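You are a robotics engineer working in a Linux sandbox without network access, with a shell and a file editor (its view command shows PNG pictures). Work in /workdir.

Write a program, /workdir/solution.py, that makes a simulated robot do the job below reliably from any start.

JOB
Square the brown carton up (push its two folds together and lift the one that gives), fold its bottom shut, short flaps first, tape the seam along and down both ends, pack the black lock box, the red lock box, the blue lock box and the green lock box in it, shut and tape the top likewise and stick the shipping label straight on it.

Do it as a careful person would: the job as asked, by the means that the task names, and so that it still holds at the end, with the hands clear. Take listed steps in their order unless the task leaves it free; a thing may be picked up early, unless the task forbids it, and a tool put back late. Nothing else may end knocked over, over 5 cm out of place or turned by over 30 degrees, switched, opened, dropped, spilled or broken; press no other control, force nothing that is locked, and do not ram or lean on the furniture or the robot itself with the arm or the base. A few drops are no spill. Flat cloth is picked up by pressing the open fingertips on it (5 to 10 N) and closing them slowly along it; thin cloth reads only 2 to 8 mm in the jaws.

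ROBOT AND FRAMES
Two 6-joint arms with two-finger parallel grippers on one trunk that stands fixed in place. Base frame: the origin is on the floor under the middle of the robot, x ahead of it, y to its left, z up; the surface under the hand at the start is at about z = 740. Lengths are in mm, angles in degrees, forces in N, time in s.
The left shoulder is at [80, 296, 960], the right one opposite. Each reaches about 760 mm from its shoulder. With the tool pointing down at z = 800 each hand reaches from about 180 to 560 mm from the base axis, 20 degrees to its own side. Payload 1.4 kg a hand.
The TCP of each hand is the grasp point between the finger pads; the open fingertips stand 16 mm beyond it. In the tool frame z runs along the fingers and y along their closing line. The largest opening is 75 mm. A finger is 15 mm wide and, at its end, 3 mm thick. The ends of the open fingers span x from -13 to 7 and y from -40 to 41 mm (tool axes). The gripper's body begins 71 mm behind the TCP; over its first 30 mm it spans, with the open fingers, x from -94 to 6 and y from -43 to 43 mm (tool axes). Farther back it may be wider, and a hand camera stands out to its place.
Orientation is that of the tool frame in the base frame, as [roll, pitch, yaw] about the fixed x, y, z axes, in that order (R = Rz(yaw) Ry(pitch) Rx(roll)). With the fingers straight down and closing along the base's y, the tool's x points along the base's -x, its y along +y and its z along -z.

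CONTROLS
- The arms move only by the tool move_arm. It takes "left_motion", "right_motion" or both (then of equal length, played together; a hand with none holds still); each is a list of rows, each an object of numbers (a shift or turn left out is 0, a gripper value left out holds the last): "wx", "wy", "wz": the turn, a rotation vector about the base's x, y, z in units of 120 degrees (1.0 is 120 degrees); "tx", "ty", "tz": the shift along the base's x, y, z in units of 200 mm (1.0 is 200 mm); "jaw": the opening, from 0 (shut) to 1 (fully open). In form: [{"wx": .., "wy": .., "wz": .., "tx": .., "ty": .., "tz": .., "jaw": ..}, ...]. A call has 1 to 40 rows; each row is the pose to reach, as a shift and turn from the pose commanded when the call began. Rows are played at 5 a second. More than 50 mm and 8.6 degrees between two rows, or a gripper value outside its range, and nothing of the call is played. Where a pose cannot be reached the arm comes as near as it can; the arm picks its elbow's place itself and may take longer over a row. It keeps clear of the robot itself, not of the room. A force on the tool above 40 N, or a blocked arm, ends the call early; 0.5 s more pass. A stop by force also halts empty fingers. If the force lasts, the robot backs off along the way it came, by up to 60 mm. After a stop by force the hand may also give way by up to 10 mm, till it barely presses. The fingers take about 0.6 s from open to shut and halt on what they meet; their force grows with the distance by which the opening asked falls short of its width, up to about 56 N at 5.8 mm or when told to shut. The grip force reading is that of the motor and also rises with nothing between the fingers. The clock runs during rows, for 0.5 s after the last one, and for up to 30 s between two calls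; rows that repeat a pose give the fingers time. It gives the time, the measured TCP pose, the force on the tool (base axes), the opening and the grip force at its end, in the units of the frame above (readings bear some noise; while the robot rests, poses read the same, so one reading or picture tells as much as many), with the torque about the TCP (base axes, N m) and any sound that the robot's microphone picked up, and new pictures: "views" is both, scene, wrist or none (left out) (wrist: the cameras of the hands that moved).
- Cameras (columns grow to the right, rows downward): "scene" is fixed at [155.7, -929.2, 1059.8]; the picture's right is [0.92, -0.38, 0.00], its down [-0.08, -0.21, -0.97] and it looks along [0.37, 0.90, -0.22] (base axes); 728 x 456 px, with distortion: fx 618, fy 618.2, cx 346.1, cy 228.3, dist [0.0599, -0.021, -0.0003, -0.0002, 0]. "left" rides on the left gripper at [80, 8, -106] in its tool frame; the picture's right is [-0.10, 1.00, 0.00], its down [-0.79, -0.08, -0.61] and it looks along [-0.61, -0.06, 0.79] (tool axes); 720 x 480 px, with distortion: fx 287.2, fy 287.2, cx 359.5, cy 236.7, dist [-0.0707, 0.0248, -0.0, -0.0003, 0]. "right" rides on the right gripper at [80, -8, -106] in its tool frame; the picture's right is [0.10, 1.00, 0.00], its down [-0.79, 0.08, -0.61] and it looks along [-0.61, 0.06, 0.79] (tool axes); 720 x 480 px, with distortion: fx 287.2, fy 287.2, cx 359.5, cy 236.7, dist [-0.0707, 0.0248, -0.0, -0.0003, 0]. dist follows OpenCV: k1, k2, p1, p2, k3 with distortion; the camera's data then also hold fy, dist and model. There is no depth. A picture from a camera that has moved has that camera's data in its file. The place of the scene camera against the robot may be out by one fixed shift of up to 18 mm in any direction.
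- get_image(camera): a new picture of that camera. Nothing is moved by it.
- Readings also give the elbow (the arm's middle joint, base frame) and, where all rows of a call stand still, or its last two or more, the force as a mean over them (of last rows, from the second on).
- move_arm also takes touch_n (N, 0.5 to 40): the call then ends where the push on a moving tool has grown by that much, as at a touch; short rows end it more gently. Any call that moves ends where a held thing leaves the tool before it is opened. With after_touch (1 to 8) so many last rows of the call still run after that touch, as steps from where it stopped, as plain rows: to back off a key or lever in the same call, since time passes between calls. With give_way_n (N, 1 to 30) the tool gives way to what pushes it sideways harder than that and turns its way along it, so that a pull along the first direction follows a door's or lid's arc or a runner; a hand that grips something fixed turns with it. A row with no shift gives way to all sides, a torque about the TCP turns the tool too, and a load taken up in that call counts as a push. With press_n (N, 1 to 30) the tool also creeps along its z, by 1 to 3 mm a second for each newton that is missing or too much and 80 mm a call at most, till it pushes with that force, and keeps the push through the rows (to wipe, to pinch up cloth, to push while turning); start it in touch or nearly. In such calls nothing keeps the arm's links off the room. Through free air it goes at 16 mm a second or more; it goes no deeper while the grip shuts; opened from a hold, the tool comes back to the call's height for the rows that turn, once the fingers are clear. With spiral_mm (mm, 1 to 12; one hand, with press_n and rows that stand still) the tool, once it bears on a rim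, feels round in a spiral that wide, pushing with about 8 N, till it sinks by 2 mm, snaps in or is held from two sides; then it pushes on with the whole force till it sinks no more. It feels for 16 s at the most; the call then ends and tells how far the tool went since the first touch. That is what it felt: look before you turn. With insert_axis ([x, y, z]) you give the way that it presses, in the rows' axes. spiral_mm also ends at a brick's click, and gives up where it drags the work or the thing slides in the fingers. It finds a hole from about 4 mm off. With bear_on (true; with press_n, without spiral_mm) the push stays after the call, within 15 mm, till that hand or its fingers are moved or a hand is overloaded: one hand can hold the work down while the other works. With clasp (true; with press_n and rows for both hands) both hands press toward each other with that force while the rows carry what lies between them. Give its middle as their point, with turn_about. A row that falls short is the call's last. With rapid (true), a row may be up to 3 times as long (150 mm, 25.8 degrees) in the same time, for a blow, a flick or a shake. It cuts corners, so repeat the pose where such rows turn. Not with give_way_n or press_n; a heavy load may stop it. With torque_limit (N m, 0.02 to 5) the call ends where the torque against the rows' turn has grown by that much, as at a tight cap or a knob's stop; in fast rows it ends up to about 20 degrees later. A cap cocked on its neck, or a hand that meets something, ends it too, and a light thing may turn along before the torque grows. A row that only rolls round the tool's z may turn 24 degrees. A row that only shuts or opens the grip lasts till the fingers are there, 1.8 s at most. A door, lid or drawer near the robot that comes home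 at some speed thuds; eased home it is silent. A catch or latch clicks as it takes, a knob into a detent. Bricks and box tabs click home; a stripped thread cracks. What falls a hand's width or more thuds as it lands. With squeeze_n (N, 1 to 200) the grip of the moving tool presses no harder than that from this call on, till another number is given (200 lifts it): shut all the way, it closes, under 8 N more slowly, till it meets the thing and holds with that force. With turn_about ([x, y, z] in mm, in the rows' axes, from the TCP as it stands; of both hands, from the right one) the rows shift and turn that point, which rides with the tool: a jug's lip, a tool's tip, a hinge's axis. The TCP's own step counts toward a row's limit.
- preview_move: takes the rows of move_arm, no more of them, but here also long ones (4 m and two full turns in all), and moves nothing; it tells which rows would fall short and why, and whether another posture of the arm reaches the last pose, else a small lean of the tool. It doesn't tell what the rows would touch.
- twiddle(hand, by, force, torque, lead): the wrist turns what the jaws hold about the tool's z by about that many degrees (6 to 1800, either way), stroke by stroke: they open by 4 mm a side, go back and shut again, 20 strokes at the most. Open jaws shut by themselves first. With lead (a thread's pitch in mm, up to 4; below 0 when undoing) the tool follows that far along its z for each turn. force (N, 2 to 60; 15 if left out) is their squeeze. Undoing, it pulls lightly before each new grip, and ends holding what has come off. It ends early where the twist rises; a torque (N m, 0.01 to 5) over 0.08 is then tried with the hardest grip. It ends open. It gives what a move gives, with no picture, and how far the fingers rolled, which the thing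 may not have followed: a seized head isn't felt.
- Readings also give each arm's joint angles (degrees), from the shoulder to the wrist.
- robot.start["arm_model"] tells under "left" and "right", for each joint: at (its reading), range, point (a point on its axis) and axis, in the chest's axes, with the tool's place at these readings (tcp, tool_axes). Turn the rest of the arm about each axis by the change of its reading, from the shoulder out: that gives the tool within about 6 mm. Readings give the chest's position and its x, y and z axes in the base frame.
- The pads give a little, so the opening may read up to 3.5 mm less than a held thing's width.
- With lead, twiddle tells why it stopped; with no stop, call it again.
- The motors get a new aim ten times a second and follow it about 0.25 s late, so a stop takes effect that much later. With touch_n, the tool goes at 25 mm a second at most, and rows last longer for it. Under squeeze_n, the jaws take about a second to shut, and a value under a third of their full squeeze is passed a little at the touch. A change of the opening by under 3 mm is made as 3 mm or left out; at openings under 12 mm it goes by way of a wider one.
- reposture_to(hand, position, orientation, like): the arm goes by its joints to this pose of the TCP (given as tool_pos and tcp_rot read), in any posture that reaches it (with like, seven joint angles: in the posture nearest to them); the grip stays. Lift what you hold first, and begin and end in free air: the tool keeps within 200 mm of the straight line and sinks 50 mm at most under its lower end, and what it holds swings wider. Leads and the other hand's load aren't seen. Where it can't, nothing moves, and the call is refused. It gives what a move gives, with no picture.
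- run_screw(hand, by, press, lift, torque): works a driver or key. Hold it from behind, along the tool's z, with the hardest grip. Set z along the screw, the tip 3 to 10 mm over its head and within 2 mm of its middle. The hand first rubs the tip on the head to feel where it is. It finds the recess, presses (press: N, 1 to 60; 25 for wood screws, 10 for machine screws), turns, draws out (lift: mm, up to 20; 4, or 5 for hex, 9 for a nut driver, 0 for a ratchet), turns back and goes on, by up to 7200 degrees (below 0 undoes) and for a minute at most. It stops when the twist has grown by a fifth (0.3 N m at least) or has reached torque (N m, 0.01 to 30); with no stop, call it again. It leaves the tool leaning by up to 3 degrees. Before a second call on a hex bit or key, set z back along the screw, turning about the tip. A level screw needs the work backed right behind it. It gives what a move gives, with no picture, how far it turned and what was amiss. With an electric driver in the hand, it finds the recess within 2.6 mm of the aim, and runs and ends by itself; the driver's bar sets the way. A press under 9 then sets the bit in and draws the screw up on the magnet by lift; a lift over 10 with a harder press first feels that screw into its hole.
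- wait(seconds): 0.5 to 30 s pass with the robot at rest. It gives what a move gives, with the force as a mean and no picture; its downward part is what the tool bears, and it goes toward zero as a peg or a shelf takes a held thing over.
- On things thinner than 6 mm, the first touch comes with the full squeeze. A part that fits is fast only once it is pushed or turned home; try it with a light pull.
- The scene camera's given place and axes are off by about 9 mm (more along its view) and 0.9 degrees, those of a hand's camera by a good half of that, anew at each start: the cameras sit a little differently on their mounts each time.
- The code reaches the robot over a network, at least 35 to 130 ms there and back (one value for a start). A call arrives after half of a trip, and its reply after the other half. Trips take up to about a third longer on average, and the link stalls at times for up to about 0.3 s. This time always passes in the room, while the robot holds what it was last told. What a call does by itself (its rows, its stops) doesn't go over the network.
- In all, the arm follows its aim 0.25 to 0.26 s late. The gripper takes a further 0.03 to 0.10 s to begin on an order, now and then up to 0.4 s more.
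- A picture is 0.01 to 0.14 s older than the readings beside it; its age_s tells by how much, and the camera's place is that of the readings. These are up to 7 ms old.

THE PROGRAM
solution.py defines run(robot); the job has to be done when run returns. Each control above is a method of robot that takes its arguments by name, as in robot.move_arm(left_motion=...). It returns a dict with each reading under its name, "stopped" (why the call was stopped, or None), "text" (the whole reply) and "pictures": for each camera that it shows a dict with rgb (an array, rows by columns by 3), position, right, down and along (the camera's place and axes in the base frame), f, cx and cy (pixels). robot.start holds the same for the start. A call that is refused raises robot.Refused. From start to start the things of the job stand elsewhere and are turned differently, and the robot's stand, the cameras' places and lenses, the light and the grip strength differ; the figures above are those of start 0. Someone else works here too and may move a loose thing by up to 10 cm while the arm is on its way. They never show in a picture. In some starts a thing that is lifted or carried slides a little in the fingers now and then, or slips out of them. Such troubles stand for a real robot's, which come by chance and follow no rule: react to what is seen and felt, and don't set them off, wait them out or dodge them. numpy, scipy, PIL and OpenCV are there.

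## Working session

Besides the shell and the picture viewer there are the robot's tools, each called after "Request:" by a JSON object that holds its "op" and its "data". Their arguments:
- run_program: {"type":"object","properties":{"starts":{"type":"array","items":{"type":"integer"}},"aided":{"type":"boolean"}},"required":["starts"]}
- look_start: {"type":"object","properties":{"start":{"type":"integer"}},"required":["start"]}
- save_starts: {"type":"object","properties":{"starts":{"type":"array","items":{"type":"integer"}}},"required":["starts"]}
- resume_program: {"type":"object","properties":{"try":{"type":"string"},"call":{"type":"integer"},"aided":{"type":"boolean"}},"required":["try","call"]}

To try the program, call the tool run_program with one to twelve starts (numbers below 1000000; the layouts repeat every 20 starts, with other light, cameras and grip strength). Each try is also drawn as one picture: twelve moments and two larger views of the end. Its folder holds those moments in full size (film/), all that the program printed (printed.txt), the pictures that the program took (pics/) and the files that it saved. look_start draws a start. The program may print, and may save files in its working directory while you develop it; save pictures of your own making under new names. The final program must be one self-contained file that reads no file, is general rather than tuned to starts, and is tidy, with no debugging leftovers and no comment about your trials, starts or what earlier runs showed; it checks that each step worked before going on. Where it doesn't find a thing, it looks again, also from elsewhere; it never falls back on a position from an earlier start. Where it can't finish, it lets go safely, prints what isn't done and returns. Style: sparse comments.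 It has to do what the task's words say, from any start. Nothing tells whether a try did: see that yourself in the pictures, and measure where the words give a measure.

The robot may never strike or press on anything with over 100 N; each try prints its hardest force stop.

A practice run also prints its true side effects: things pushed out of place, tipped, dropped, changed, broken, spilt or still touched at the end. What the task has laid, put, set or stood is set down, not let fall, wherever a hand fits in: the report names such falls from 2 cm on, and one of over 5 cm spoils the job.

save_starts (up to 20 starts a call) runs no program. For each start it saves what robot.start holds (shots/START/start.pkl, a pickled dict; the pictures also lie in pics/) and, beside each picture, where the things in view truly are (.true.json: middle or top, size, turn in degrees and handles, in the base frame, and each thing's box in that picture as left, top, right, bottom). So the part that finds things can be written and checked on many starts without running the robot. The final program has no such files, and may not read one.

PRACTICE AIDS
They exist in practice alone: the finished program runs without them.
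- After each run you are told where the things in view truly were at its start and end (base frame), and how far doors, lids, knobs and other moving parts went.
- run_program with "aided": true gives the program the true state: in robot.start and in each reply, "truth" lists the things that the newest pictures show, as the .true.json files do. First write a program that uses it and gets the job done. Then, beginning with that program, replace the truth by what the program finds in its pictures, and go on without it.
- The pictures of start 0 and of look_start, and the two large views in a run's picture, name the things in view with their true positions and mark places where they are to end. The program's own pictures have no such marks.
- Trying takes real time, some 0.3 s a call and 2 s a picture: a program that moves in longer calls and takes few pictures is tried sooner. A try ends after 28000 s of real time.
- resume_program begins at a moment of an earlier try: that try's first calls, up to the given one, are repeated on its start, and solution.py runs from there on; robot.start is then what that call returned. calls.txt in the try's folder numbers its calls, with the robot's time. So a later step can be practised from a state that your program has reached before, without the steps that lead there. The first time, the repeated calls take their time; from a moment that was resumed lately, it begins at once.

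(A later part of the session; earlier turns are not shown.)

```bash
cd /workdir/dev; cat core.py motion.py space.py
```

```text
from contextlib import contextmanager, suppress
from functools import cached_property

import numpy as np
import cv2
from scipy.optimize import least_squares
from scipy.spatial.transform import Rotation

HANDS = ('left', 'right')
X, Y, Z = np.eye(3)
norm = np.linalg.norm


def unit(v):
    return np.asarray(v, float) / norm(v, axis=-1, keepdims=True)


def turn(axis, deg=None):
    v = np.asarray(axis, float) if deg is None else unit(axis) * np.asarray(deg, float)[..., None]
    return Rotation.from_rotvec(v.reshape(-1, 3), degrees=True).as_matrix().reshape(v.shape + (3,))


def rotvec(R):
    return Rotation.from_matrix(R.reshape(-1, 3, 3)).as_rotvec(degrees=True).reshape(R.shape[:-1])


def pose(p=(0, 0, 0), R=np.eye(3)):
    p = np.asarray(p, float)
    T = np.zeros(np.broadcast_shapes(p.shape[:-1], R.shape[:-2]) + (4, 4))
    T[..., :3, :3], T[..., :3, 3], T[..., 3, 3] = R, p, 1
    return T


def inv(T):
    R = T[..., :3, :3].swapaxes(-1, -2)
    return pose(-(R @ T[..., :3, 3:])[..., 0], R)


def apply(T, pts):
    pts = np.asarray(pts, float)
    if T.ndim == 2:
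        return pts @ T[:3, :3].T + T[:3, 3]
    return (T[..., :3, :3] @ pts[..., None])[..., 0] + T[..., :3, 3]


def shifted(T, d):
    return pose(T[..., :3, 3] + d, T[..., :3, :3])


def blend(A, B, a):
    a = np.asarray(a, float)[..., None]
    return pose(A[:3, 3] * (1 - a) + B[:3, 3] * a, turn(a * rotvec(B[:3, :3] @ A[:3, :3].T)) @ A[:3, :3])


def apart(A, B):
    cos = ((A[..., :3, :3] * B[..., :3, :3]).sum((-1, -2)) - 1) / 2
    return norm(A[..., :3, 3] - B[..., :3, 3], axis=-1), np.degrees(np.arccos(np.clip(cos, -1, 1)))


def near(A, B, mm, degrees):
    return np.less(apart(A, B), (mm, degrees)).all()


def axes(z, x=None, y=None):
    z = unit(z)
    if x is not None:
        y = np.cross(z, x)
    x = unit(np.cross(y, z))
    return np.c_[x, np.cross(z, x), z]


def heading(deg):
    return np.array([np.cos(np.radians(deg)), np.sin(np.radians(deg)), 0.])


def bearing(v):
    return np.degrees(np.arctan2(v[1], v[0]))


def wrap(deg, period=360.):
    return (deg + period / 2) % period - period / 2


def combinations(*values):
    return [a.ravel() for a in np.meshgrid(*values, indexing='ij')]


DOWN = axes(-Z, x=-X)
LOW = np.array([-148., -88, 2, -88, 2, -118])
HIGH = np.array([173., 118, 175, 88, 178, 118])
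SIDE = {'left': 1., 'right': -1.}
WRIST_TO_TCP = np.array([44., 0., 166.3])


def hinge(p, k, deg):
    T = np.zeros(np.shape(deg) + (4, 4))
    i, j = (k + 1) % 3, (k + 2) % 3
    T[..., i, i] = T[..., j, j] = np.cos(np.radians(deg))
    T[..., j, i] = np.sin(np.radians(deg))
    T[..., i, j] = -T[..., j, i]
    T[..., k, k], T[..., :3, 3], T[..., 3, 3] = 1, p, 1
    return T


FLANGE = pose(R=turn(Y, 90)) @ pose(WRIST_TO_TCP)


def chain(hand, q):
    """The frames of an arm's six links and of its tool."""
    s, q = SIDE[hand], np.moveaxis(q, -1, 0)
    out = [hinge([60, 300 * s, 960], 2, -s * q[0])]
    for joint in (([20, 0, 0], 1, q[1]), ([0, 0, 264], 1, q[2] - 90), ([245, 0, 60], 1, q[3]),
                  ([74, 0, 0], 2, s * (q[4] - 90)), ([0, 0, 0], 0, -s * q[5])):
        out.append(out[-1] @ hinge(*joint))
    return out + [out[-1] @ FLANGE]


def fk(hand, q):
    return chain(hand, q)[-1]


def ik(hand, T):
    """Joint angles for a tool pose, and by how much (mm) the arm could still stretch."""
    s = SIDE[hand]
    x, y, z = np.moveaxis(apply(T, -WRIST_TO_TCP) - [60, 300 * s, 960], -1, 0)
    yaw = np.arctan2(y, x)
    L = hinge(0, 2, -np.degrees(yaw)) @ T
    side = np.arcsin(np.clip(L[..., 1, 2], -1, 1))
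    pitch = np.arctan2(-L[..., 2, 2], L[..., 0, 2])
    roll = np.arctan2(L[..., 1, 0], L[..., 1, 1])
    r, z = np.hypot(x, y) - 20 - 74 * np.cos(pitch), z + 74 * np.sin(pitch)
    d, fore = np.hypot(r, z), np.hypot(245, 60)
    spare = 264 + fore - d
    d = np.clip(d, 20, 264 + fore)
    q1 = np.arctan2(r, z) - np.arccos(np.clip((264 ** 2 + d * d - fore ** 2) / (528 * d), -1, 1))
    q2 = np.arccos(np.clip((d * d - 264 ** 2 - fore ** 2) / (528 * fore), -1, 1)) + np.arctan2(60, 245)
    q = np.degrees(np.stack([-s * yaw, q1, q2, wrap(pitch - q1 - q2 + np.pi / 2, 2 * np.pi), np.pi / 2 + s * side, -s * roll], -1))
    return q, spare


LINK_MASSES = ((1, [0, 0, 132], 1.47), (2, [122, 0, 50], .98), (3, [50, 0, 20], .47), (4, [20, 0, 0], .4),
               (5, [90, 0, 0], .5), (6, [80, 0, -106], .08))


def joint_axes(hand, frames):
    s = SIDE[hand]
    local = (-s * Z, Y, Y, Y, s * Z, -s * X)
    return np.stack([T[..., :3, :3] @ a for T, a in zip(frames, local)], -2), np.stack([T[..., :3, 3] for T in frames[:6]], -2)


def weight_torques(hand, q, load=None):
    frames = chain(hand, q)
    A, O = joint_axes(hand, frames)
    tau = 0
    for link, centre, mass in LINK_MASSES + ((load,) if load else ()):
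        r = apply(frames[link], centre)[..., None, :] - O
        tau = tau + 9.81e-3 * mass * (A[..., 1] * r[..., 0] - A[..., 0] * r[..., 1]) * (np.arange(6) <= link)
    return tau


class ArmModel:
    """Maps motor readings to true poses: joint offsets (6), camera mount (6), joint give per N m (6), base (6)."""
    MEAN = np.array([0.] * 12 + [0, .05, .05, .5, .9, 1.] + [0, -.9, 0, 0, 0, 0])
    SPREAD = np.array([3, 2, 2, 4, 3, 6] + [.5] * 3 + [3.5] * 3 + [1e-3, .04, .08, .3, .4, .3] + [.5, .5, 1e-3] + [30.] * 3)

    def __init__(self, hand):
        self.hand = hand
        self.par = self.MEAN.copy()
        self.load = None

    def base(self):
        foot = pose([60, 300 * SIDE[self.hand], 960])
        return foot @ pose(self.par[21:], turn(self.par[18:21])) @ inv(foot)

    def error(self, q):
        return self.par[:6] + self.par[12:18] * weight_torques(self.hand, q, self.load)

    def placed(self, q):
        return self.base() @ fk(self.hand, q + self.error(q))

    def true(self, read):
        return self.placed(ik(self.hand, read)[0])

    def joints(self, true):
        q = ik(self.hand, inv(self.base()) @ true)[0]
        return q - self.error(q - self.par[:6])

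    def room(self, true):
        """Degrees left to the nearest joint limit; negative where the pose is out of reach."""
        q, spare = ik(self.hand, inv(self.base()) @ true)
        q = q - self.par[:6]
        return np.min([(q - LOW).min(-1), (HIGH - q).min(-1), np.where(spare < 0, spare - 8, 99), q[..., 2] - 22], 0)

    def camera(self, read, told):
        mount = inv(read) @ told
        return self.true(read) @ mount @ pose(self.par[9:12], turn(self.par[6:9]))


STIFFNESS = np.array([80., 80, 80, 10, 10, 10])
STICTION = np.array([.25, .7, .6, .65, .6, .45])
TIP = np.array([-1.5, 0, 16.5])
NOTHING = np.zeros((0, 4))


class Failed(Exception):
    pass


class Stopped(Failed):
    pass


def facing(yaw=0, tilt=0, side=0, roll=0):
    """Tool axes: fingers down, tilted forward, swung to the left, rolled, and all that turned about the vertical."""
    return turn(Z, yaw) @ turn(X, side) @ turn(-Y, tilt) @ DOWN @ turn(Z, roll)


def tip_at(p, R, point=TIP):
    return pose(p, R) @ pose(-np.asarray(point, float))


RESTS = {h: pose([60, 300 * s, 0], turn(Z, s * np.arange(0, 81, 10))) @ pose([180, 30 * s, 990], facing(0, 15)) for h, s in SIDE.items()}


class Arm(ArmModel):
    """An arm's wanted joints, with the leads that make up for joint friction and for the force to be exerted."""

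    def __init__(self, hand, read):
        super().__init__(hand)
        self.read = self.aim = read
        self.q = ik(hand, read)[0]
        self.lead, self.push, self.point = np.zeros(6), np.zeros(3), TIP
        self.width, self.held = 75., NOTHING

    @property
    def now(self):
        q = ik(self.hand, self.read)[0]
        return self.placed(q - self.par[12:18] * (self.lever(q) @ self.push))

    @property
    def goal(self):
        return self.placed(self.q)

    @property
    def tip(self):
        return apply(self.now, self.point)

    @property
    def lag(self):
        return apply(self.goal, self.point) - self.tip

    @property
    def idle(self):
        return self.load is None and not self.push.any() and not .8 < self.width < 8

    def balls(self, T, width=None):
        return balls(self.hand, T, np.r_[hand_balls(self.hand, self.width if width is None else width), self.held])

    def hold(self, grip, balls, middle=(0, 0, 0), mass=0):
        """Takes on a thing, given by its spheres and its weight in its own frame, in which the tool is at grip."""
        self.load = (6, apply(inv(grip), middle), mass)
        self.held = np.c_[apply(inv(grip), balls[:, :3]), balls[:, 3]]

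    @contextmanager
    def supposing(self, **values):
        before = {name: getattr(self, name) for name in values}
        self.__dict__.update(values)
        try:
            yield
        finally:
            self.__dict__.update(before)

    def drop(self):
        self.held, self.load, self.point = NOTHING, None, TIP

    def lever(self, q):
        frames = chain(self.hand, q)
        A, O = joint_axes(self.hand, frames)
        return np.cross(A, apply(frames[6], self.point)[..., None, :] - O) / 1000

    def borne(self, q):
        return weight_torques(self.hand, q) - weight_torques(self.hand, q, self.load) if self.load else 0

    def step(self, q, push):
        self.lead = np.clip(self.lead + 2 * (q - self.q), -.8 * STICTION, .8 * STICTION)
        self.q, self.push = q, push
        return fk(self.hand, np.clip(q + self.lead + self.ahead(q), LOW, HIGH))

    def ahead(self, q):
        torque = self.lever(q) @ self.push
        return np.degrees((torque + self.borne(q)) / STIFFNESS) + self.par[12:18] * torque

    def exerted(self):
        """The force on the surroundings, from how far the joints trail their aim."""
        q = ik(self.hand, self.read)[0]
        torque = STIFFNESS * np.radians(ik(self.hand, self.aim)[0] - q - self.lead) - self.borne(q)
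        w = 1 / (STIFFNESS * np.radians(STICTION))
        return np.linalg.lstsq(self.lever(q) * w[:, None], torque * w, rcond=None)[0]

    def rest(self):
        self.aim, self.q = self.read, ik(self.hand, self.read)[0]
        self.lead, self.push = np.zeros(6), np.zeros(3)

    def within_reach(self, T):
        room = self.room(T)
        if room.min() < 0:
            raise Failed(f'the {self.hand} hand cannot reach {T[room.argmin(), :3, 3].round()}')
        return self.joints(T)


class Body:
    """Both arms, moved in the true base frame."""

    def __init__(self, robot):
        self.robot, self.reply = robot, robot.start
        self.arms = {h: Arm(h, self.reading(h)) for h in HANDS}
        self.left, self.right = self.arms['left'], self.arms['right']
        self.blocks, self.carrying = dict(FURNITURE), None

    def reading(self, h):
        return pose(self.reply[h + '_tool_pos'], Rotation.from_euler('xyz', self.reply[h + '_tcp_rot'], degrees=True).as_matrix())

    def take(self, reply):
        self.reply = reply
        for h, arm in self.arms.items():
            arm.read, arm.width = self.reading(h), reply[h + '_gripper_width']

    def view(self, h):
        arm = self.arms[h]
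        view = View(self.reply['pictures'][h], h, arm.read, arm.width)
        view.T = arm.camera(view.read, view.told)
        return view

    def other(self, h):
        return self.right if h == 'left' else self.left

    def arm_gap(self, left, right, widths=(None, None)):
        """Room between the arms, both as they truly stand and as the robot's own guard reckons."""
        true, aimed = [], []
        for arm, T, width in zip((self.left, self.right), (left, right), widths):
            q = arm.joints(T)
            true += arm.balls(T, width)
            with arm.supposing(held=NOTHING):
                aimed += guarded(*arm.balls(fk(arm.hand, q + arm.ahead(q)), width))
        return np.minimum(ball_gap(*true), ball_gap(*aimed) - 10)

    def gaps(self, h, T, skip=(), width=None, alone=False):
        """Room between an arm and each thing, itself and, last, the other arm."""
        P, r = self.arms[h].balls(T, width)
        gaps = [block_gap(P[..., 4:, :], r[4:], *b) for name, b in self.blocks.items() if not name.startswith(skip)]
        gaps.append(ball_gap(P[..., :4, :], r[:4], P[..., 9:, :], r[9:]) + 10)
        if not alone:
            gaps.append(ball_gap(*guarded(P, r), *guarded(*self.other(h).balls(self.other(h).goal))) - 15)
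        return np.array(gaps)

    def clearance(self, *args):
        return self.gaps(*args).min(0)

    def play(self, paths, jaw=None, push=None, hold=0, views=None, **options):
        n = max(len(p) for p in paths.values())
        options = {'squeeze_n': 200, **options} if jaw else options
        aims = {}
        for h, path in paths.items():
            arm = self.arms[h]
            before, after = arm.push, np.asarray((push or {}).get(h, arm.push), float)
            aims[h] = [arm.step(path[min(i, len(path) - 1)], before + (after - before) * min(1, (i + 1) / n)) for i in range(n + hold)]
        rows, last = [], {h: self.arms[h].aim for h in paths}
        for i in range(n + hold):
            parts = int(max(max(np.array(apart(last[h], aims[h][i])) / [49, 8.4]) for h in paths)) + 1
            rows += [{h: blend(last[h], aims[h][i], (k + 1) / parts) for h in paths} for k in range(parts)]
            last = rows[-1]
        for k in range(0, len(rows), 40):
            args = dict(options, views=views) if views and k + 40 >= len(rows) else dict(options)
            for h in paths:
                arm, args[h + '_motion'] = self.arms[h], []
                A = arm.aim
                for row in rows[k:k + 40]:
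                    arm.aim = T = row[h]
                    v = np.r_[rotvec(T[:3, :3] @ A[:3, :3].T) / 120, (T[:3, 3] - A[:3, 3]) / 200]
                    args[h + '_motion'].append(dict(zip(('wx', 'wy', 'wz', 'tx', 'ty', 'tz'), map(float, v))))
                    if h in (jaw or {}):
                        args[h + '_motion'][-1]['jaw'] = float(np.clip(jaw[h] / 75, 0, 1))
            self.take(self.robot.move_arm(**args))
            if self.reply['stopped'] or any('out of reach' in key for key in self.reply):
                for h in HANDS if self.reply['stopped'] else paths:
                    self.arms[h].rest()
                raise Stopped(self.reply['stopped'] or 'an arm fell short of its aim')

    def go(self, left=None, right=None, speed=150., spin=38., rows=1, **options):
        """Straight moves through the given poses; two hands keep step with each other."""
        given = {h: np.reshape(g, (-1, 4, 4)) for h, g in zip(HANDS, (left, right)) if g is not None}
        goals = {h: np.concatenate([[self.arms[h].goal], g]) for h, g in zip(given, np.broadcast_arrays(*given.values()))}
        steps = [apart(g[:-1], g[1:]) for g in goals.values()]
        times = np.r_[0, np.cumsum(np.max([np.maximum(d / speed, a / spin) for d, a in steps], 0) + 1e-4)]
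        at = np.interp(np.linspace(0, times[-1], max(int(5 * times[-1]) + 1, rows) + 1)[1:], times, np.arange(len(times)))
        index = np.minimum(at.astype(int), len(times) - 2)
        return self.play({h: self.arms[h].within_reach(np.array([blend(g[i], g[i + 1], a - i) for i, a in zip(index, at)]))
                          for h, g in goals.items()}, **options)

    def stay(self, *hands, **options):
        return self.play({h: [self.arms[h].q] for h in hands}, **options)

    def release(self, h, width):
        """Lets the surface take the weight over, then opens."""
        self.arms[h].drop()
        self.carrying = None
        self.stay(h, hold=1)
        self.stay(h, jaw={h: width}, hold=2)

    def above(self, h, height):
        """The hand's pose raised, and leant as far as its reach demands."""
        arm = self.arms[h]
        out = np.cross(unit((arm.goal[:3, 3] - [60, 300 * SIDE[h], 0]) * [1, 1, 0]), Z)
        T = pose(arm.goal[:3, 3] + height * Z, turn(out, np.arange(0, 31, 3)) @ arm.goal[:3, :3])
        return T[np.argmax(np.minimum(arm.room(T), 3))]

    def between(self, h, a, b, speed=230., spin=40.):
        T = fk(h, np.linspace(a, b, 11))
        d, turned = apart(T[:-1], T[1:])
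        return np.linspace(a, b, int(50 * max(d.max() / speed, turned.max() / spin)) + 2)[1:]

    def route(self, h, goal, skip=(), width=None):
        print('   TIGHT', h, self.count, self.gaps(h, goal, skip, width).argmin(), self.clearance(h, goal, skip, width).round()) if self.clearance(h, goal, skip, width) < -3 else 0  # dev
        for margin in (25, 18, 12, 5, 0) if self.clearance(h, goal, skip, width) > -14 else ():
            path = self.search(h, goal, skip, width, margin)
            if path is not None:
                return path
        raise Failed(f'no free way for the {h} hand to {goal[:3, 3].round()}')

    def search(self, h, goal, skip, width, margin):
        """The shortest free way in joint space over at most two out of many random stops."""
        arm, rng = self.arms[h], np.random.default_rng(margin)
        ends = np.array([arm.goal, goal])
        a, b = arm.q, arm.within_reach(ends[1:])[0]
        tight = self.gaps(h, ends, skip, width)[:, None] - 3

        def clear(q):
            T = arm.placed(q)
            need = (tight + margin / 80 * norm(T[:, None, :3, 3] - ends[:, :3, 3], axis=-1)).min(2)
            return (self.gaps(h, T, skip, width) - np.minimum(need, margin)).min(0)

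        if clear(self.between(h, a, b, 80, 20)).min() >= 0:
            return self.between(h, a, b)

        def passable(A, B):
            A, B = np.broadcast_arrays(A, B)
            ok = np.ones(len(A), bool)
            for t in (8, 1, 15, 4, 12, 2, 6, 10, 14, 3, 5, 7, 9, 11, 13):
                if ok.any():
                    ok[ok] = clear(A[ok] + (B - A)[ok] * t / 16) >= 0
            return ok

        T = blend(*ends, np.clip(rng.uniform(-.6, 1.6, 240), 0, 1))
        shift = rng.uniform(0, 160, (240, 1)) * Z - rng.uniform(0, 70, (240, 1)) * T[:, :3, 2] + rng.normal(0, 35, (240, 3))
        T = pose(T[:, :3, 3] + shift, turn(rng.normal(0, 8, (240, 3))) @ T[:, :3, :3])
        loose = a + (b - a) * rng.random((120, 1)) + rng.normal(0, 1, (120, 6)) * rng.uniform(5, 35, (120, 1))
        stops = np.r_[arm.joints(T[arm.room(T) > 0]), loose[((loose > LOW + 5) & (loose < HIGH - 8)).all(1) & (loose[:, 2] > 25)]]
        stops = stops[clear(stops) > 0]
        A, B = np.r_[[a], stops[passable(a, stops)]], np.r_[[b], stops[passable(b, stops)]]
        far = lambda d: norm(d * [2, 2, 1.5, 1, 1, .7], axis=-1)
        order = np.argsort((far(A - a)[:, None] + far(A[:, None] - B) + far(B - b)).ravel())
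        for part in (order[:80], order[80:1600:12], rng.permutation(order)[:200]):
            i, j = np.divmod(part, len(B))
            ok = passable(A[i], B[j])
            for p, q in zip(A[i[ok]], B[j[ok]]):
                legs = [leg for leg in ((a, p), (p, q), (q, b)) if far(leg[0] - leg[1]) > 0]
                if all(clear(self.between(h, *leg, 80, 20)).min() >= -2 for leg in legs):
                    return np.concatenate([self.between(h, *leg) for leg in legs])
        return None

    def free_route(self, h, goal, skip, width):
        """A route, for which the other arm steps aside if it is idle and in the way."""
        arm, other = self.arms[h], self.other(h)
        if other.idle:
            if self.gaps(h, goal, skip, width)[-1] > 8:
                with suppress(Failed):
                    return self.route(h, goal, skip, width)
            with arm.supposing(q=arm.joints(goal)):
                aside = self.resting_pose(other.hand)
            print('   aside', other.hand, self.count, aside[:3, 3])  # dev
            self.play({other.hand: self.route(other.hand, aside)})
        return self.route(h, goal, skip, width)

    def travel(self, left=None, right=None, skip=(), **options):
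        """Free moves round all known things; both hands at once where their ways stay apart."""
        goals = {h: g for h, g in zip(HANDS, (left, right)) if g is not None}
        widths = {h: max(self.arms[h].width, options.get('jaw', {}).get(h, 0)) for h in goals}
        if len(goals) == 1:
            (h, goal), = goals.items()
            return self.play({h: self.free_route(h, goal, skip, widths[h])}, **options)
        first = max(HANDS, key=lambda h: self.clearance(h, goals[h], skip))
        second, arm = self.other(first).hand, self.arms[first]
        paths = {first: self.route(first, goals[first], skip, widths[first])}
        with arm.supposing(q=paths[first][-1]):
            paths[second] = self.route(second, goals[second], skip, widths[second])
        for delay in range(0, len(paths[first]) + 4, 4):
            both = {first: paths[first], second: np.r_[np.tile(self.arms[second].q, (delay, 1)), paths[second]]}
            rows = np.arange(max(map(len, both.values())))
            gap = self.arm_gap(*[self.arms[h].placed(both[h][np.minimum(rows, len(both[h]) - 1)]) for h in HANDS])
            if gap.min() >= min(25, gap[0], gap[-1]) - 2:
                break
        return self.play(both, **options)

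    def resting_pose(self, h):
        return RESTS[h][np.argmax(np.minimum(self.clearance(h, RESTS[h]), 35))]

    def park(self, *hands):
        goals = {h: self.resting_pose(h) for h in hands if apart(self.arms[h].goal, RESTS[h])[0].min() > 5}
        if goals:
            self.travel(**goals)

    def ranked(self, h, T, skip=(), width=None, bonus=0., alone=True, most=15, count=200):
        """The tool paths T[i] that are within reach and free, best first, with their scores."""
        room = np.minimum(self.arms[h].room(T).min(1), 15)
        steady = np.abs(np.diff(ik(h, T)[0], axis=1)).max((1, 2), initial=0) < 45
        order = np.argsort(-room - bonus)
        order = order[((room > 2) & steady)[order]]
        found = []
        for k in range(0, min(len(order), 1600), 40):
            i = order[k:k + 40]
            gap = self.clearance(h, T[i], skip, width, alone).min(1)
            found += [(min(r, g / most * 15) + b, j) for j, r, g, b in zip(i, room[i], gap, (bonus + 0 * room)[i]) if g > 0]
            if len(found) >= count:
                break
        return sorted(found, reverse=True)

    def pair(self, paths, ranks, widths=(0, 0)):
        """Of two hands' ranked paths, the best two that keep apart."""
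        pairs = sorted(((a + b, i, j) for a, i in ranks['left'] for b, j in ranks['right']), reverse=True)
        pairs = np.array(pairs[:60] + pairs[60::max(len(pairs) // 240, 1)]).reshape(-1, 3)
        best = (-999, None, None)
        for k in range(0, len(pairs), 20):
            score, i, j = pairs[k:k + 20].T
            i, j = i.astype(int), j.astype(int)
            gap = self.arm_gap(paths['left'][i], paths['right'][j], widths).min(1)
            score = np.where(gap > 4, score + np.minimum(gap, 20), -999)
            best = max(best, (score.max(), i[score.argmax()], j[score.argmax()]), key=lambda b: b[0])
        return best


def finger_balls(width):
    rows = ((14, 2, 4.5, -4), (7, 2.5, 4, -11), (0, 3, 3.5, -17), (-10, 4.5, 2, -26), (-21, 6, .5, -35), (-39, 10, -3, -58), (-56, 12, -5, -88))
    return np.array([[x, s * (width / 2 + r), z, r] for z, r, a, b in rows for x in np.linspace(a, b, int((a - b) / (r + 9)) + 2) for s in (1, -1)])


def hand_balls(hand, width):
    """Spheres (x, y, z, radius) that cover the gripper and its camera, in the tool frame."""
    rail = [[x, y, -76, 11] for x in np.linspace(-84, -4, 5) for y in (-33, -11, 11, 33)]
    motor = [[-44, 0, z, 30] for z in (-112, -138, -166)] + [[-84, 0, -96, 14]]
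    camera = [[x, 4 * SIDE[hand], -118, 7] for x in range(-5, 66, 10)] + [[88, 8 * SIDE[hand], -116, 21]]
    return np.r_[finger_balls(width), rail, motor, camera]


LINK_BALLS = ((1, [[0, 0, z, 42] for z in (70, 135, 200, 264)]), (2, [[x, 0, 63, 41] for x in (50, 100, 150, 200, 240)]),
              (3, [[0, 0, 0, 42], [30, 0, 35, 39], [58, 0, 63, 39], [74, 0, 35, 30], [74, 0, 75, 30]]))


def balls(hand, T, on_tool):
    frames = chain(hand, ik(hand, T)[0])[:6] + [T]
    parts = [(frames[link][..., None, :, :], np.array(b, float)) for link, b in LINK_BALLS + ((6, on_tool),)]
    return np.concatenate([apply(F, b[:, :3]) for F, b in parts], -2), np.concatenate([b[:, 3] for F, b in parts])


def guarded(P, r):
    """The robot's own guard takes the links to be thicker than they are."""
    return P, r + 18 * (np.arange(len(r)) < 14)


def block(T, lo, hi):
    lo, hi = np.array(lo, float), np.array(hi, float)
    return T @ pose((lo + hi) / 2), (hi - lo) / 2


def block_gap(P, r, frame, half):
    d = np.abs(apply(inv(frame), P)) - half
    return (norm(np.maximum(d, 0), axis=-1) + np.minimum(d.max(-1), 0) - r).min(-1)


def ball_gap(P, r, Q, s):
    d = (P * P).sum(-1)[..., None] + (Q * Q).sum(-1)[..., None, :] - 2 * P @ Q.swapaxes(-1, -2)
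    return (np.sqrt(np.maximum(d, 0)) - r[:, None] - s).min((-1, -2))


FURNITURE = {'table': block(pose(), [-500, -1500, 0], [1500, 1500, TABLE]),
             'platform': block(pose(), [-200, -420, 0], [163, 420, 912]),
             'trunk': block(pose(), [-200, -200, 900], [30, 200, 1500]),
             'left foot': block(pose([60, 300, 900]), [-55, -55, 0], [55, 55, 100]),
             'right foot': block(pose([60, -300, 900]), [-55, -55, 0], [55, 55, 100])}
```

```bash
cd /workdir/dev; cat gun.py main.py
```

```text
ROLLER, GUN_MASS = np.array([148., -53.5, 30.]), .44
TAPE_DEPTH, STEADY_WIDTH = 62, 36
WORK_GRIP = pose([-47, -19, 24], facing(0, 25, 0, 180))
GUN_BALLS = np.array([[35 + 38 * np.cos(a), 7 + 38 * np.sin(a), z, 18] for a in np.arange(0, 6.2, .63) for z in (17, 43)] +
                     [[x, -19, 29, 20] for x in (-135, -105, -75, -45)] +
                     [[x, y, z, 13] for x, y in ((148, -53.5), (126, -37), (104, -25)) for z in (13, 30, 47)])


def gun_on(S, along, up, lean):
    """The gun with its roller's axle at a place over the seam S, leaning forward from the upright."""
    along, up, lean = np.broadcast_arrays(along, up, np.asarray(lean, float))
    return S @ pose(np.stack([along, 0 * along, up], -1), turn(Y, lean) @ np.array([[0, -1, 0], [0, 0, 1], [-1, 0, 0.]])) @ pose(-ROLLER)


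def gun_ways(F, grip):
    T = F @ grip
    return np.stack([T @ pose(-65 * Z), T, shifted(T, 35 * Z)], -3)


class GunJob(Job):
    gun_used = False

    def hold_gun(self, grip):
        self.grip, self.carrying, arm = grip, 'gun', self.right
        arm.hold(grip, GUN_BALLS, [20, -8, 28], GUN_MASS)
        arm.point = apply(inv(grip), ROLLER)

    def take_gun(self, grip):
        """False where the gun is no longer where it was, or is missed."""
        there = self.arrive({'right': gun_ways(self.gun, grip)[0]}, self.find_gun, jaw={'right': 50})
        self.home = self.home if self.gun_used else self.gun
        if not there:
            return False
        way = gun_ways(self.gun, grip)
        self.go(right=way[1], speed=70, hold=1)
        self.stay('right', jaw={'right': 0}, hold=4)
        if not 18 < self.right.width < 26:
            self.stay('right', jaw={'right': 50}, hold=2)
            self.go(right=way[0], speed=100)
            return False
        self.hold_gun(grip)
        self.gun_used = True
        self.blocks = {name: b for name, b in self.blocks.items() if not name.startswith('gun')}
        self.go(right=way[2], speed=60, hold=1, views='wrist')
        self.check_gun()
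        return True

    def check_gun(self):
        """Looks how the gun sits in the fingers."""
        arm = self.right
        if arm.width < 15:
            raise Failed('the tape gun has left the fingers')
        F, slips = arm.now @ inv(self.grip), [[x, 0, 0, 0, pitch, 0] for x in (0, -12, 12) for pitch in (0, 10)]
        seen, share, length = GUN.carried(self.seen(False), F, [8, 1, 4, 1, 5, 1], slips)
        print('   in hand gun', (inv(F) @ seen)[:3, 3], rotvec((inv(F) @ seen)[:3, :3]), round(share, 2), round(length))  # dev
        self.show_gun()  # dev
        if share > .65 and length > 200 and not near(F @ pose(40 * Z), seen @ pose(40 * Z), 10, 8):
            self.hold_gun(inv(seen) @ arm.now)

    def lay_gun(self, F):
        self.travel(right=gun_ways(F, self.grip)[2], hold=1, views='wrist')
        self.check_gun()
        way = gun_ways(F, self.grip)
        self.go(right=way[1], speed=40)
        self.release('right', 50)
        self.put_gun(F)
        self.go(right=way[0], speed=100)
        self.find_gun()

    def gun_places(self):
        """Places at which the gun is out of the way and can be taken for work, best first."""
        x, y, yaw = combinations(np.arange(100, 561, 20), np.arange(-680, -329, 20), np.arange(-60, 121, 10))
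        F = pose(np.c_[x, y, 0 * x + TABLE], turn(Z, yaw))
        P = apply(F[:, None], GUN_BALLS[::2, :3])
        room = np.min([block_gap(P, 18, *b) for name, b in {**self.blocks, 'zone': self.zone}.items() if not name.startswith(('gun', 'table'))], 0)
        usable = (room > 20) & (self.on_table(P[:, :10]).min(1) > 20) & (self.on_table(P).min(1) > -30)
        F, bonus = F[usable], np.minimum(room, 70)[usable] / 10 - norm(F[usable, :3, 3] - self.home[:3, 3], axis=1) / 60
        return F[[i for score, i in self.ranked('right', gun_ways(F, WORK_GRIP), ('gun', 'table'), 50, bonus)]]

    def move_gun(self, places):
        x, tilt, roll = np.transpose([(-70, 0, 0), (-66, 15, 0), (-64, 30, 0), (-47, 25, 180), (-47, 10, 180), (-47, -5, 180), (-50, -20, 180)])
        grips = pose(np.c_[x, 0 * x - 19, 0 * x + 24], facing(0, tilt, 0, roll))
        for attempt in range(4):
            found = np.reshape(self.ranked('right', gun_ways(self.gun, grips), ('gun', 'table'), 50, -np.abs(tilt) / 10), (-1, 2))
            k, j = combinations(np.arange(len(found)), np.arange(len(places)))
            score, i = found[k, 0], found[k, 1].astype(int)
            best = len(k) and self.ranked('right', gun_ways(places[j], grips[i]), ('gun', 'table'), 50, score - j / 10, count=20)
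            if not best:
                raise Failed('no way to move the tape gun')
            n = best[0][1]
            print('move gun', placing(places[j[n]]), x[i[n]], tilt[i[n]], roll[i[n]], best[0][0])  # dev
            if self.take_gun(grips[i[n]]):
                return self.lay_gun(places[j[n]])
        raise Failed('the tape gun cannot be taken')

    def ready_gun(self):
        """Turns the gun on the table where the hand cannot take it for work as it lies."""
        found = self.ranked('right', gun_ways(self.gun, WORK_GRIP)[None], ('gun', 'table'), 50)
        if not found or found[0][0] < 4:
            self.move_gun(self.gun_places())

    def return_gun(self):
        x, y, yaw = combinations([0, -12, 12], [0, -12, 12], [0, -10, 10])
        order = np.argsort(np.abs(x) + np.abs(y) + np.abs(yaw))
        for attempt in range(3):
            if near(self.gun, self.home, 25, 15):
                return
            self.move_gun((self.home @ pose(np.c_[x, y, 0 * x], turn(Z, yaw)))[order])
        raise Failed('the tape gun is not back in its place')

    def fetch_gun(self):
        for attempt in range(4):
            self.ready_gun()
            if self.take_gun(WORK_GRIP):
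                return
        raise Failed('the tape gun cannot be taken')

    def roll(self, s, z, lean, force, give=0., speed=35, **options):
        """One step of the gun's roller round the carton. Contact shifts the surface's place by up to give, the readings correct the drift."""
        S, force, held = self.seam, np.asarray(force, float), self.left.tip
        change = np.abs(force - self.right.push @ S[:3, :3]) @ [1, 0, .5]
        counter = np.array([-.7 * force[0], -apply(inv(S), held)[1] / 130 * abs(force[0]), -20])
        self.go(left=self.left.goal, right=gun_on(S @ pose(self.bias + self.trim), s, z, lean) @ self.grip, speed=speed, spin=15, hold=1,
                rows=int(change), push={'right': S[:3, :3] @ force, 'left': S[:3, :3] @ counter}, **options)
        self.seam = S @ pose((self.left.tip - held) @ S[:3, 0] * X)
        err = apply(inv(self.seam), self.right.tip) - [s, 0, z] - self.bias
        if norm(err) < 25:
            self.bias = np.clip(self.bias + np.clip(err, -give, give) * (force != 0), -14, 14)
            self.trim = np.clip(self.trim - .6 * err * (force == 0), -12, 12)
        self.state(self.count, s, z, round(lean), 'F', self.right.exerted() @ S[:3, :3], 'err', err, 'bias', self.bias, 'trim', self.trim, 'slid', apply(inv(self.carton), self.seam[:3, 3])[1].round(1))  # dev
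        self.sounds += [word for word in str(self.reply.get('heard')).split(', ') if word in ('rip', 'snap')]
        return err

    def steady(self, rights):
        """The left fingertips, spread so that it cannot spin, press the carton down beside the seam, clear of these poses of the right hand."""
        along, azimuth, tilt, roll = combinations([60, 72, 84], np.arange(90, 141, 10), [30, 40, 50, 60, 70], [0, 180])
        T = self.seam @ tip_at(np.c_[along, 0 * along - 55, 0 * along], facing(azimuth, tilt, 0, roll))
        ways = shifted(T[:, None], np.array([30, 0])[:, None] * Z)
        found = self.ranked('left', ways, 'carton', STEADY_WIDTH, -tilt / 6)
        if not found:
            raise Failed('the carton cannot be steadied')
        score, i = np.array(found).T
        i = i.astype(int)
        with self.left.supposing(push=-20 * Z), self.right.supposing(push=0 * Z):
            gap = np.min([self.arm_gap(T[i], right[None], (STEADY_WIDTH, None)) for right in rights], 0)
        k = np.argmax(np.minimum(gap, 16) + score / 2)
        print('steady', gap[k], score[k], along[i[k]], azimuth[i[k]], tilt[i[k]], roll[i[k]])  # dev
        self.go(left=shifted(self.left.goal, 25 * Z), push={'left': 0 * Z}, speed=50)
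        self.travel(left=ways[i[k], 0], jaw={'left': STEADY_WIDTH})
        self.go(left=shifted(T[i[k]], 2 * Z), speed=50)
        self.go(left=T[i[k]], speed=5, push={'left': -14 * Z})
        self.state(self.count, 'steady', self.left.exerted(), apply(inv(self.seam), self.left.tip))  # dev

    def tape(self):
        """Up one end, along the seam and down the other, where leaning back brings the blade onto the tape. False where the strip is not whole."""
        self.seam = self.carton @ pose((TALL / 2 + 2) * Z, turn(Z, 90))
        self.bias, self.trim, self.sounds = -4.5 * Z, np.zeros(3), []
        self.travel(right=gun_on(self.seam, -160, -55, 0) @ self.grip, hold=1, views='wrist')
        self.check_gun()
        if not near(self.grip, WORK_GRIP, 1, 1):
            raise Failed('the tape gun has slid in the fingers')
        self.roll(-140, -TAPE_DEPTH, 0, 0 * X)
        self.roll(-134, -TAPE_DEPTH, 0, 0 * X)
        self.roll(-127, -TAPE_DEPTH, 0, 1.5 * X, 8)
        for z, give in ((-TAPE_DEPTH, 3), (-45, 1), (-28, 1)):
            self.roll(-125, z, 0, 5.5 * X, give)
        begun, self.sounds = 'rip' in self.sounds, []
        if self.roll(-125, -11, 0, 5.5 * X)[0] < 10:
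            self.roll(-126, -10, 1, 0 * X)
            self.roll(-124, 20, 2, 0 * X)
            self.roll(-100, 20, 4, 0 * X)
            self.roll(-98, 13, 5, -2 * Z, 8)
        stops = np.array([-98, -75, -50, -35, -20, 10, 40, 70, 96])
        leans = np.interp(stops, [-100, -20, 100], [5, 10, 39])
        gaps = self.arm_gap(self.left.goal[None], gun_on(self.seam, stops, 12, leans) @ self.grip)
        for k, (s, lean) in enumerate(zip(stops, leans)):
            if k == np.clip(np.argmax(gaps < 8), 3, 5):
                self.steady(gun_on(self.seam @ pose(self.bias + self.trim), [60, 108, 134, 125, 128], [12, 17, 5, -62, -62], [30, 42, 45, 47, 31]) @ self.grip)
            self.roll(s, 12, lean, -6 * Z, 2)
        self.roll(108, 17, 42, 0 * X)
        self.bias[0] = 0
        for attempt in range(3):
            self.roll(135, 14, 44, 0 * X)
            if self.roll(136, -11, 46, 0 * X)[2] < 10:
                break
            self.seam, self.trim[2] = self.seam @ pose(10 * X), 0
        self.roll(126, -11, 47, -1.5 * X, 8)
        for z in (-11, -28):
            self.roll(125, z, 47, -6 * X, 2)
        whole, self.sounds = begun and 'snap' not in self.sounds and len(self.sounds) > 6, []
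        for z in (-45, -TAPE_DEPTH):
            self.roll(125, z, 47, -6 * X, 2)
        whole &= 'rip' in self.sounds
        for s, lean in ((125, 41), (126, 36), (128, 31)):
            self.roll(s, -TAPE_DEPTH, lean, -5 * X)
            if self.sounds[-1:] == ['snap']:
                break
        self.roll(135, -TAPE_DEPTH, lean, 0 * X)
        self.go(right=gun_on(self.seam, [160, 160], [-55, 40], [38, 25]) @ self.grip)
        self.go(left=self.above('left', 30), push={'left': 0 * Z}, speed=60)
        return whole


class Packer(LabelJob):
    def back_off(self, h):
        arm, height = self.arms[h], 70
        if arm.load is None:
            arm.point = TIP
            if .8 < arm.width < 8:
                self.stay(h, jaw={h: 26}, hold=2)
        if self.carton is not None and (np.abs(apply(inv(self.carton), arm.tip)[:2]) < [WIDE / 2, LONG / 2]).all():
            height = max(height, self.carton[2, 3] + TALL / 2 + FLAP + 30 - arm.tip[2])
        for goal in (lambda: self.above(h, 15) @ pose(-15 * Z), lambda: self.above(h, height)):
            with suppress(Failed):
                self.go(**{h: goal()}, speed=60)

    def recover(self):
        """Takes the force off, backs both hands away, sets down what they hold and finds what may have moved."""
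        thing, lost = self.carrying, False
        h = 'left' if self.left.load else 'right'
        self.stay(*HANDS, push={h: 0 * Z for h in HANDS}, hold=3)
        if thing not in (None, 'label') and self.arms[h].width < 15:
            F = place(placing(self.arms[h].now @ inv(self.grip)))
            self.put_gun(F) if thing == 'gun' else self.put_box(thing, F)
            self.release(h, 0)
            lost = True
        for hand in HANDS:
            self.back_off(hand)
        if self.carton is not None:
            with suppress(Failed):
                self.inspect_carton()
        if thing == 'gun':
            self.find_gun() if lost else self.lay_gun(self.gun)
        elif thing in COLOURS:
            self.seek_box(thing) if lost else self.set_box(h, self.boxes[thing])
        self.park(*HANDS)

    def seal(self):
        """Folds the upper end shut and tapes it; once more where the tape broke or a flap springs up."""
        for attempt in range(2):
            self.ready_gun()
            self.find_carton()
            self.set_up()
            self.fold()
            self.fetch_gun()
            whole = self.tape()
            self.lay_gun(self.gun)
            self.find_carton()
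            print('sealed', whole, self.shut)  # dev
            if not self.shut:
                raise Failed('the tape does not hold')
            if whole:
                break
        self.taped += 1

    def steps(self):
        return (('looking the table over', self.survey), ('making room', self.choose_work_place), ('squaring the carton up', self.square),
                ('standing it on end', self.set_up), ('folding and taping the bottom', self.seal), ('turning it over', self.set_up),
                ('packing the boxes', self.pack), ('folding and taping the top', self.seal), ('putting the tape gun back', self.return_gun),
                ('labelling', self.put_label_on), ('clearing the hands', lambda: self.park(*HANDS)))

    def work_through(self):
        steps, trouble = self.steps(), (Failed, self.robot.Refused)
        for k, (name, step) in enumerate(steps):
            if not self.first <= k < self.last: continue  # dev
            for attempt in range(5):
                try:
                    print('STEP', k, name, self.count, self.reply['time'], round(time.process_time()))  # dev
                    step()
                    break
                except trouble as reason:
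                    print(f'Trouble with {name}: {reason}')
                    print('TROUBLE at', self.count)  # dev
                for retry in range(2):
                    with suppress(*trouble):
                        self.recover()
                        break
                    print('RECOVERY failed', self.count)  # dev
            else:
                with suppress(*trouble):
                    if self.carrying == 'label':
                        self.put_label_back()
                    self.park(*HANDS)
                return print('Not done: ' + ', '.join(name for name, step in steps[k:]))
        print('DONE', self.count, self.reply['time'])  # dev
```

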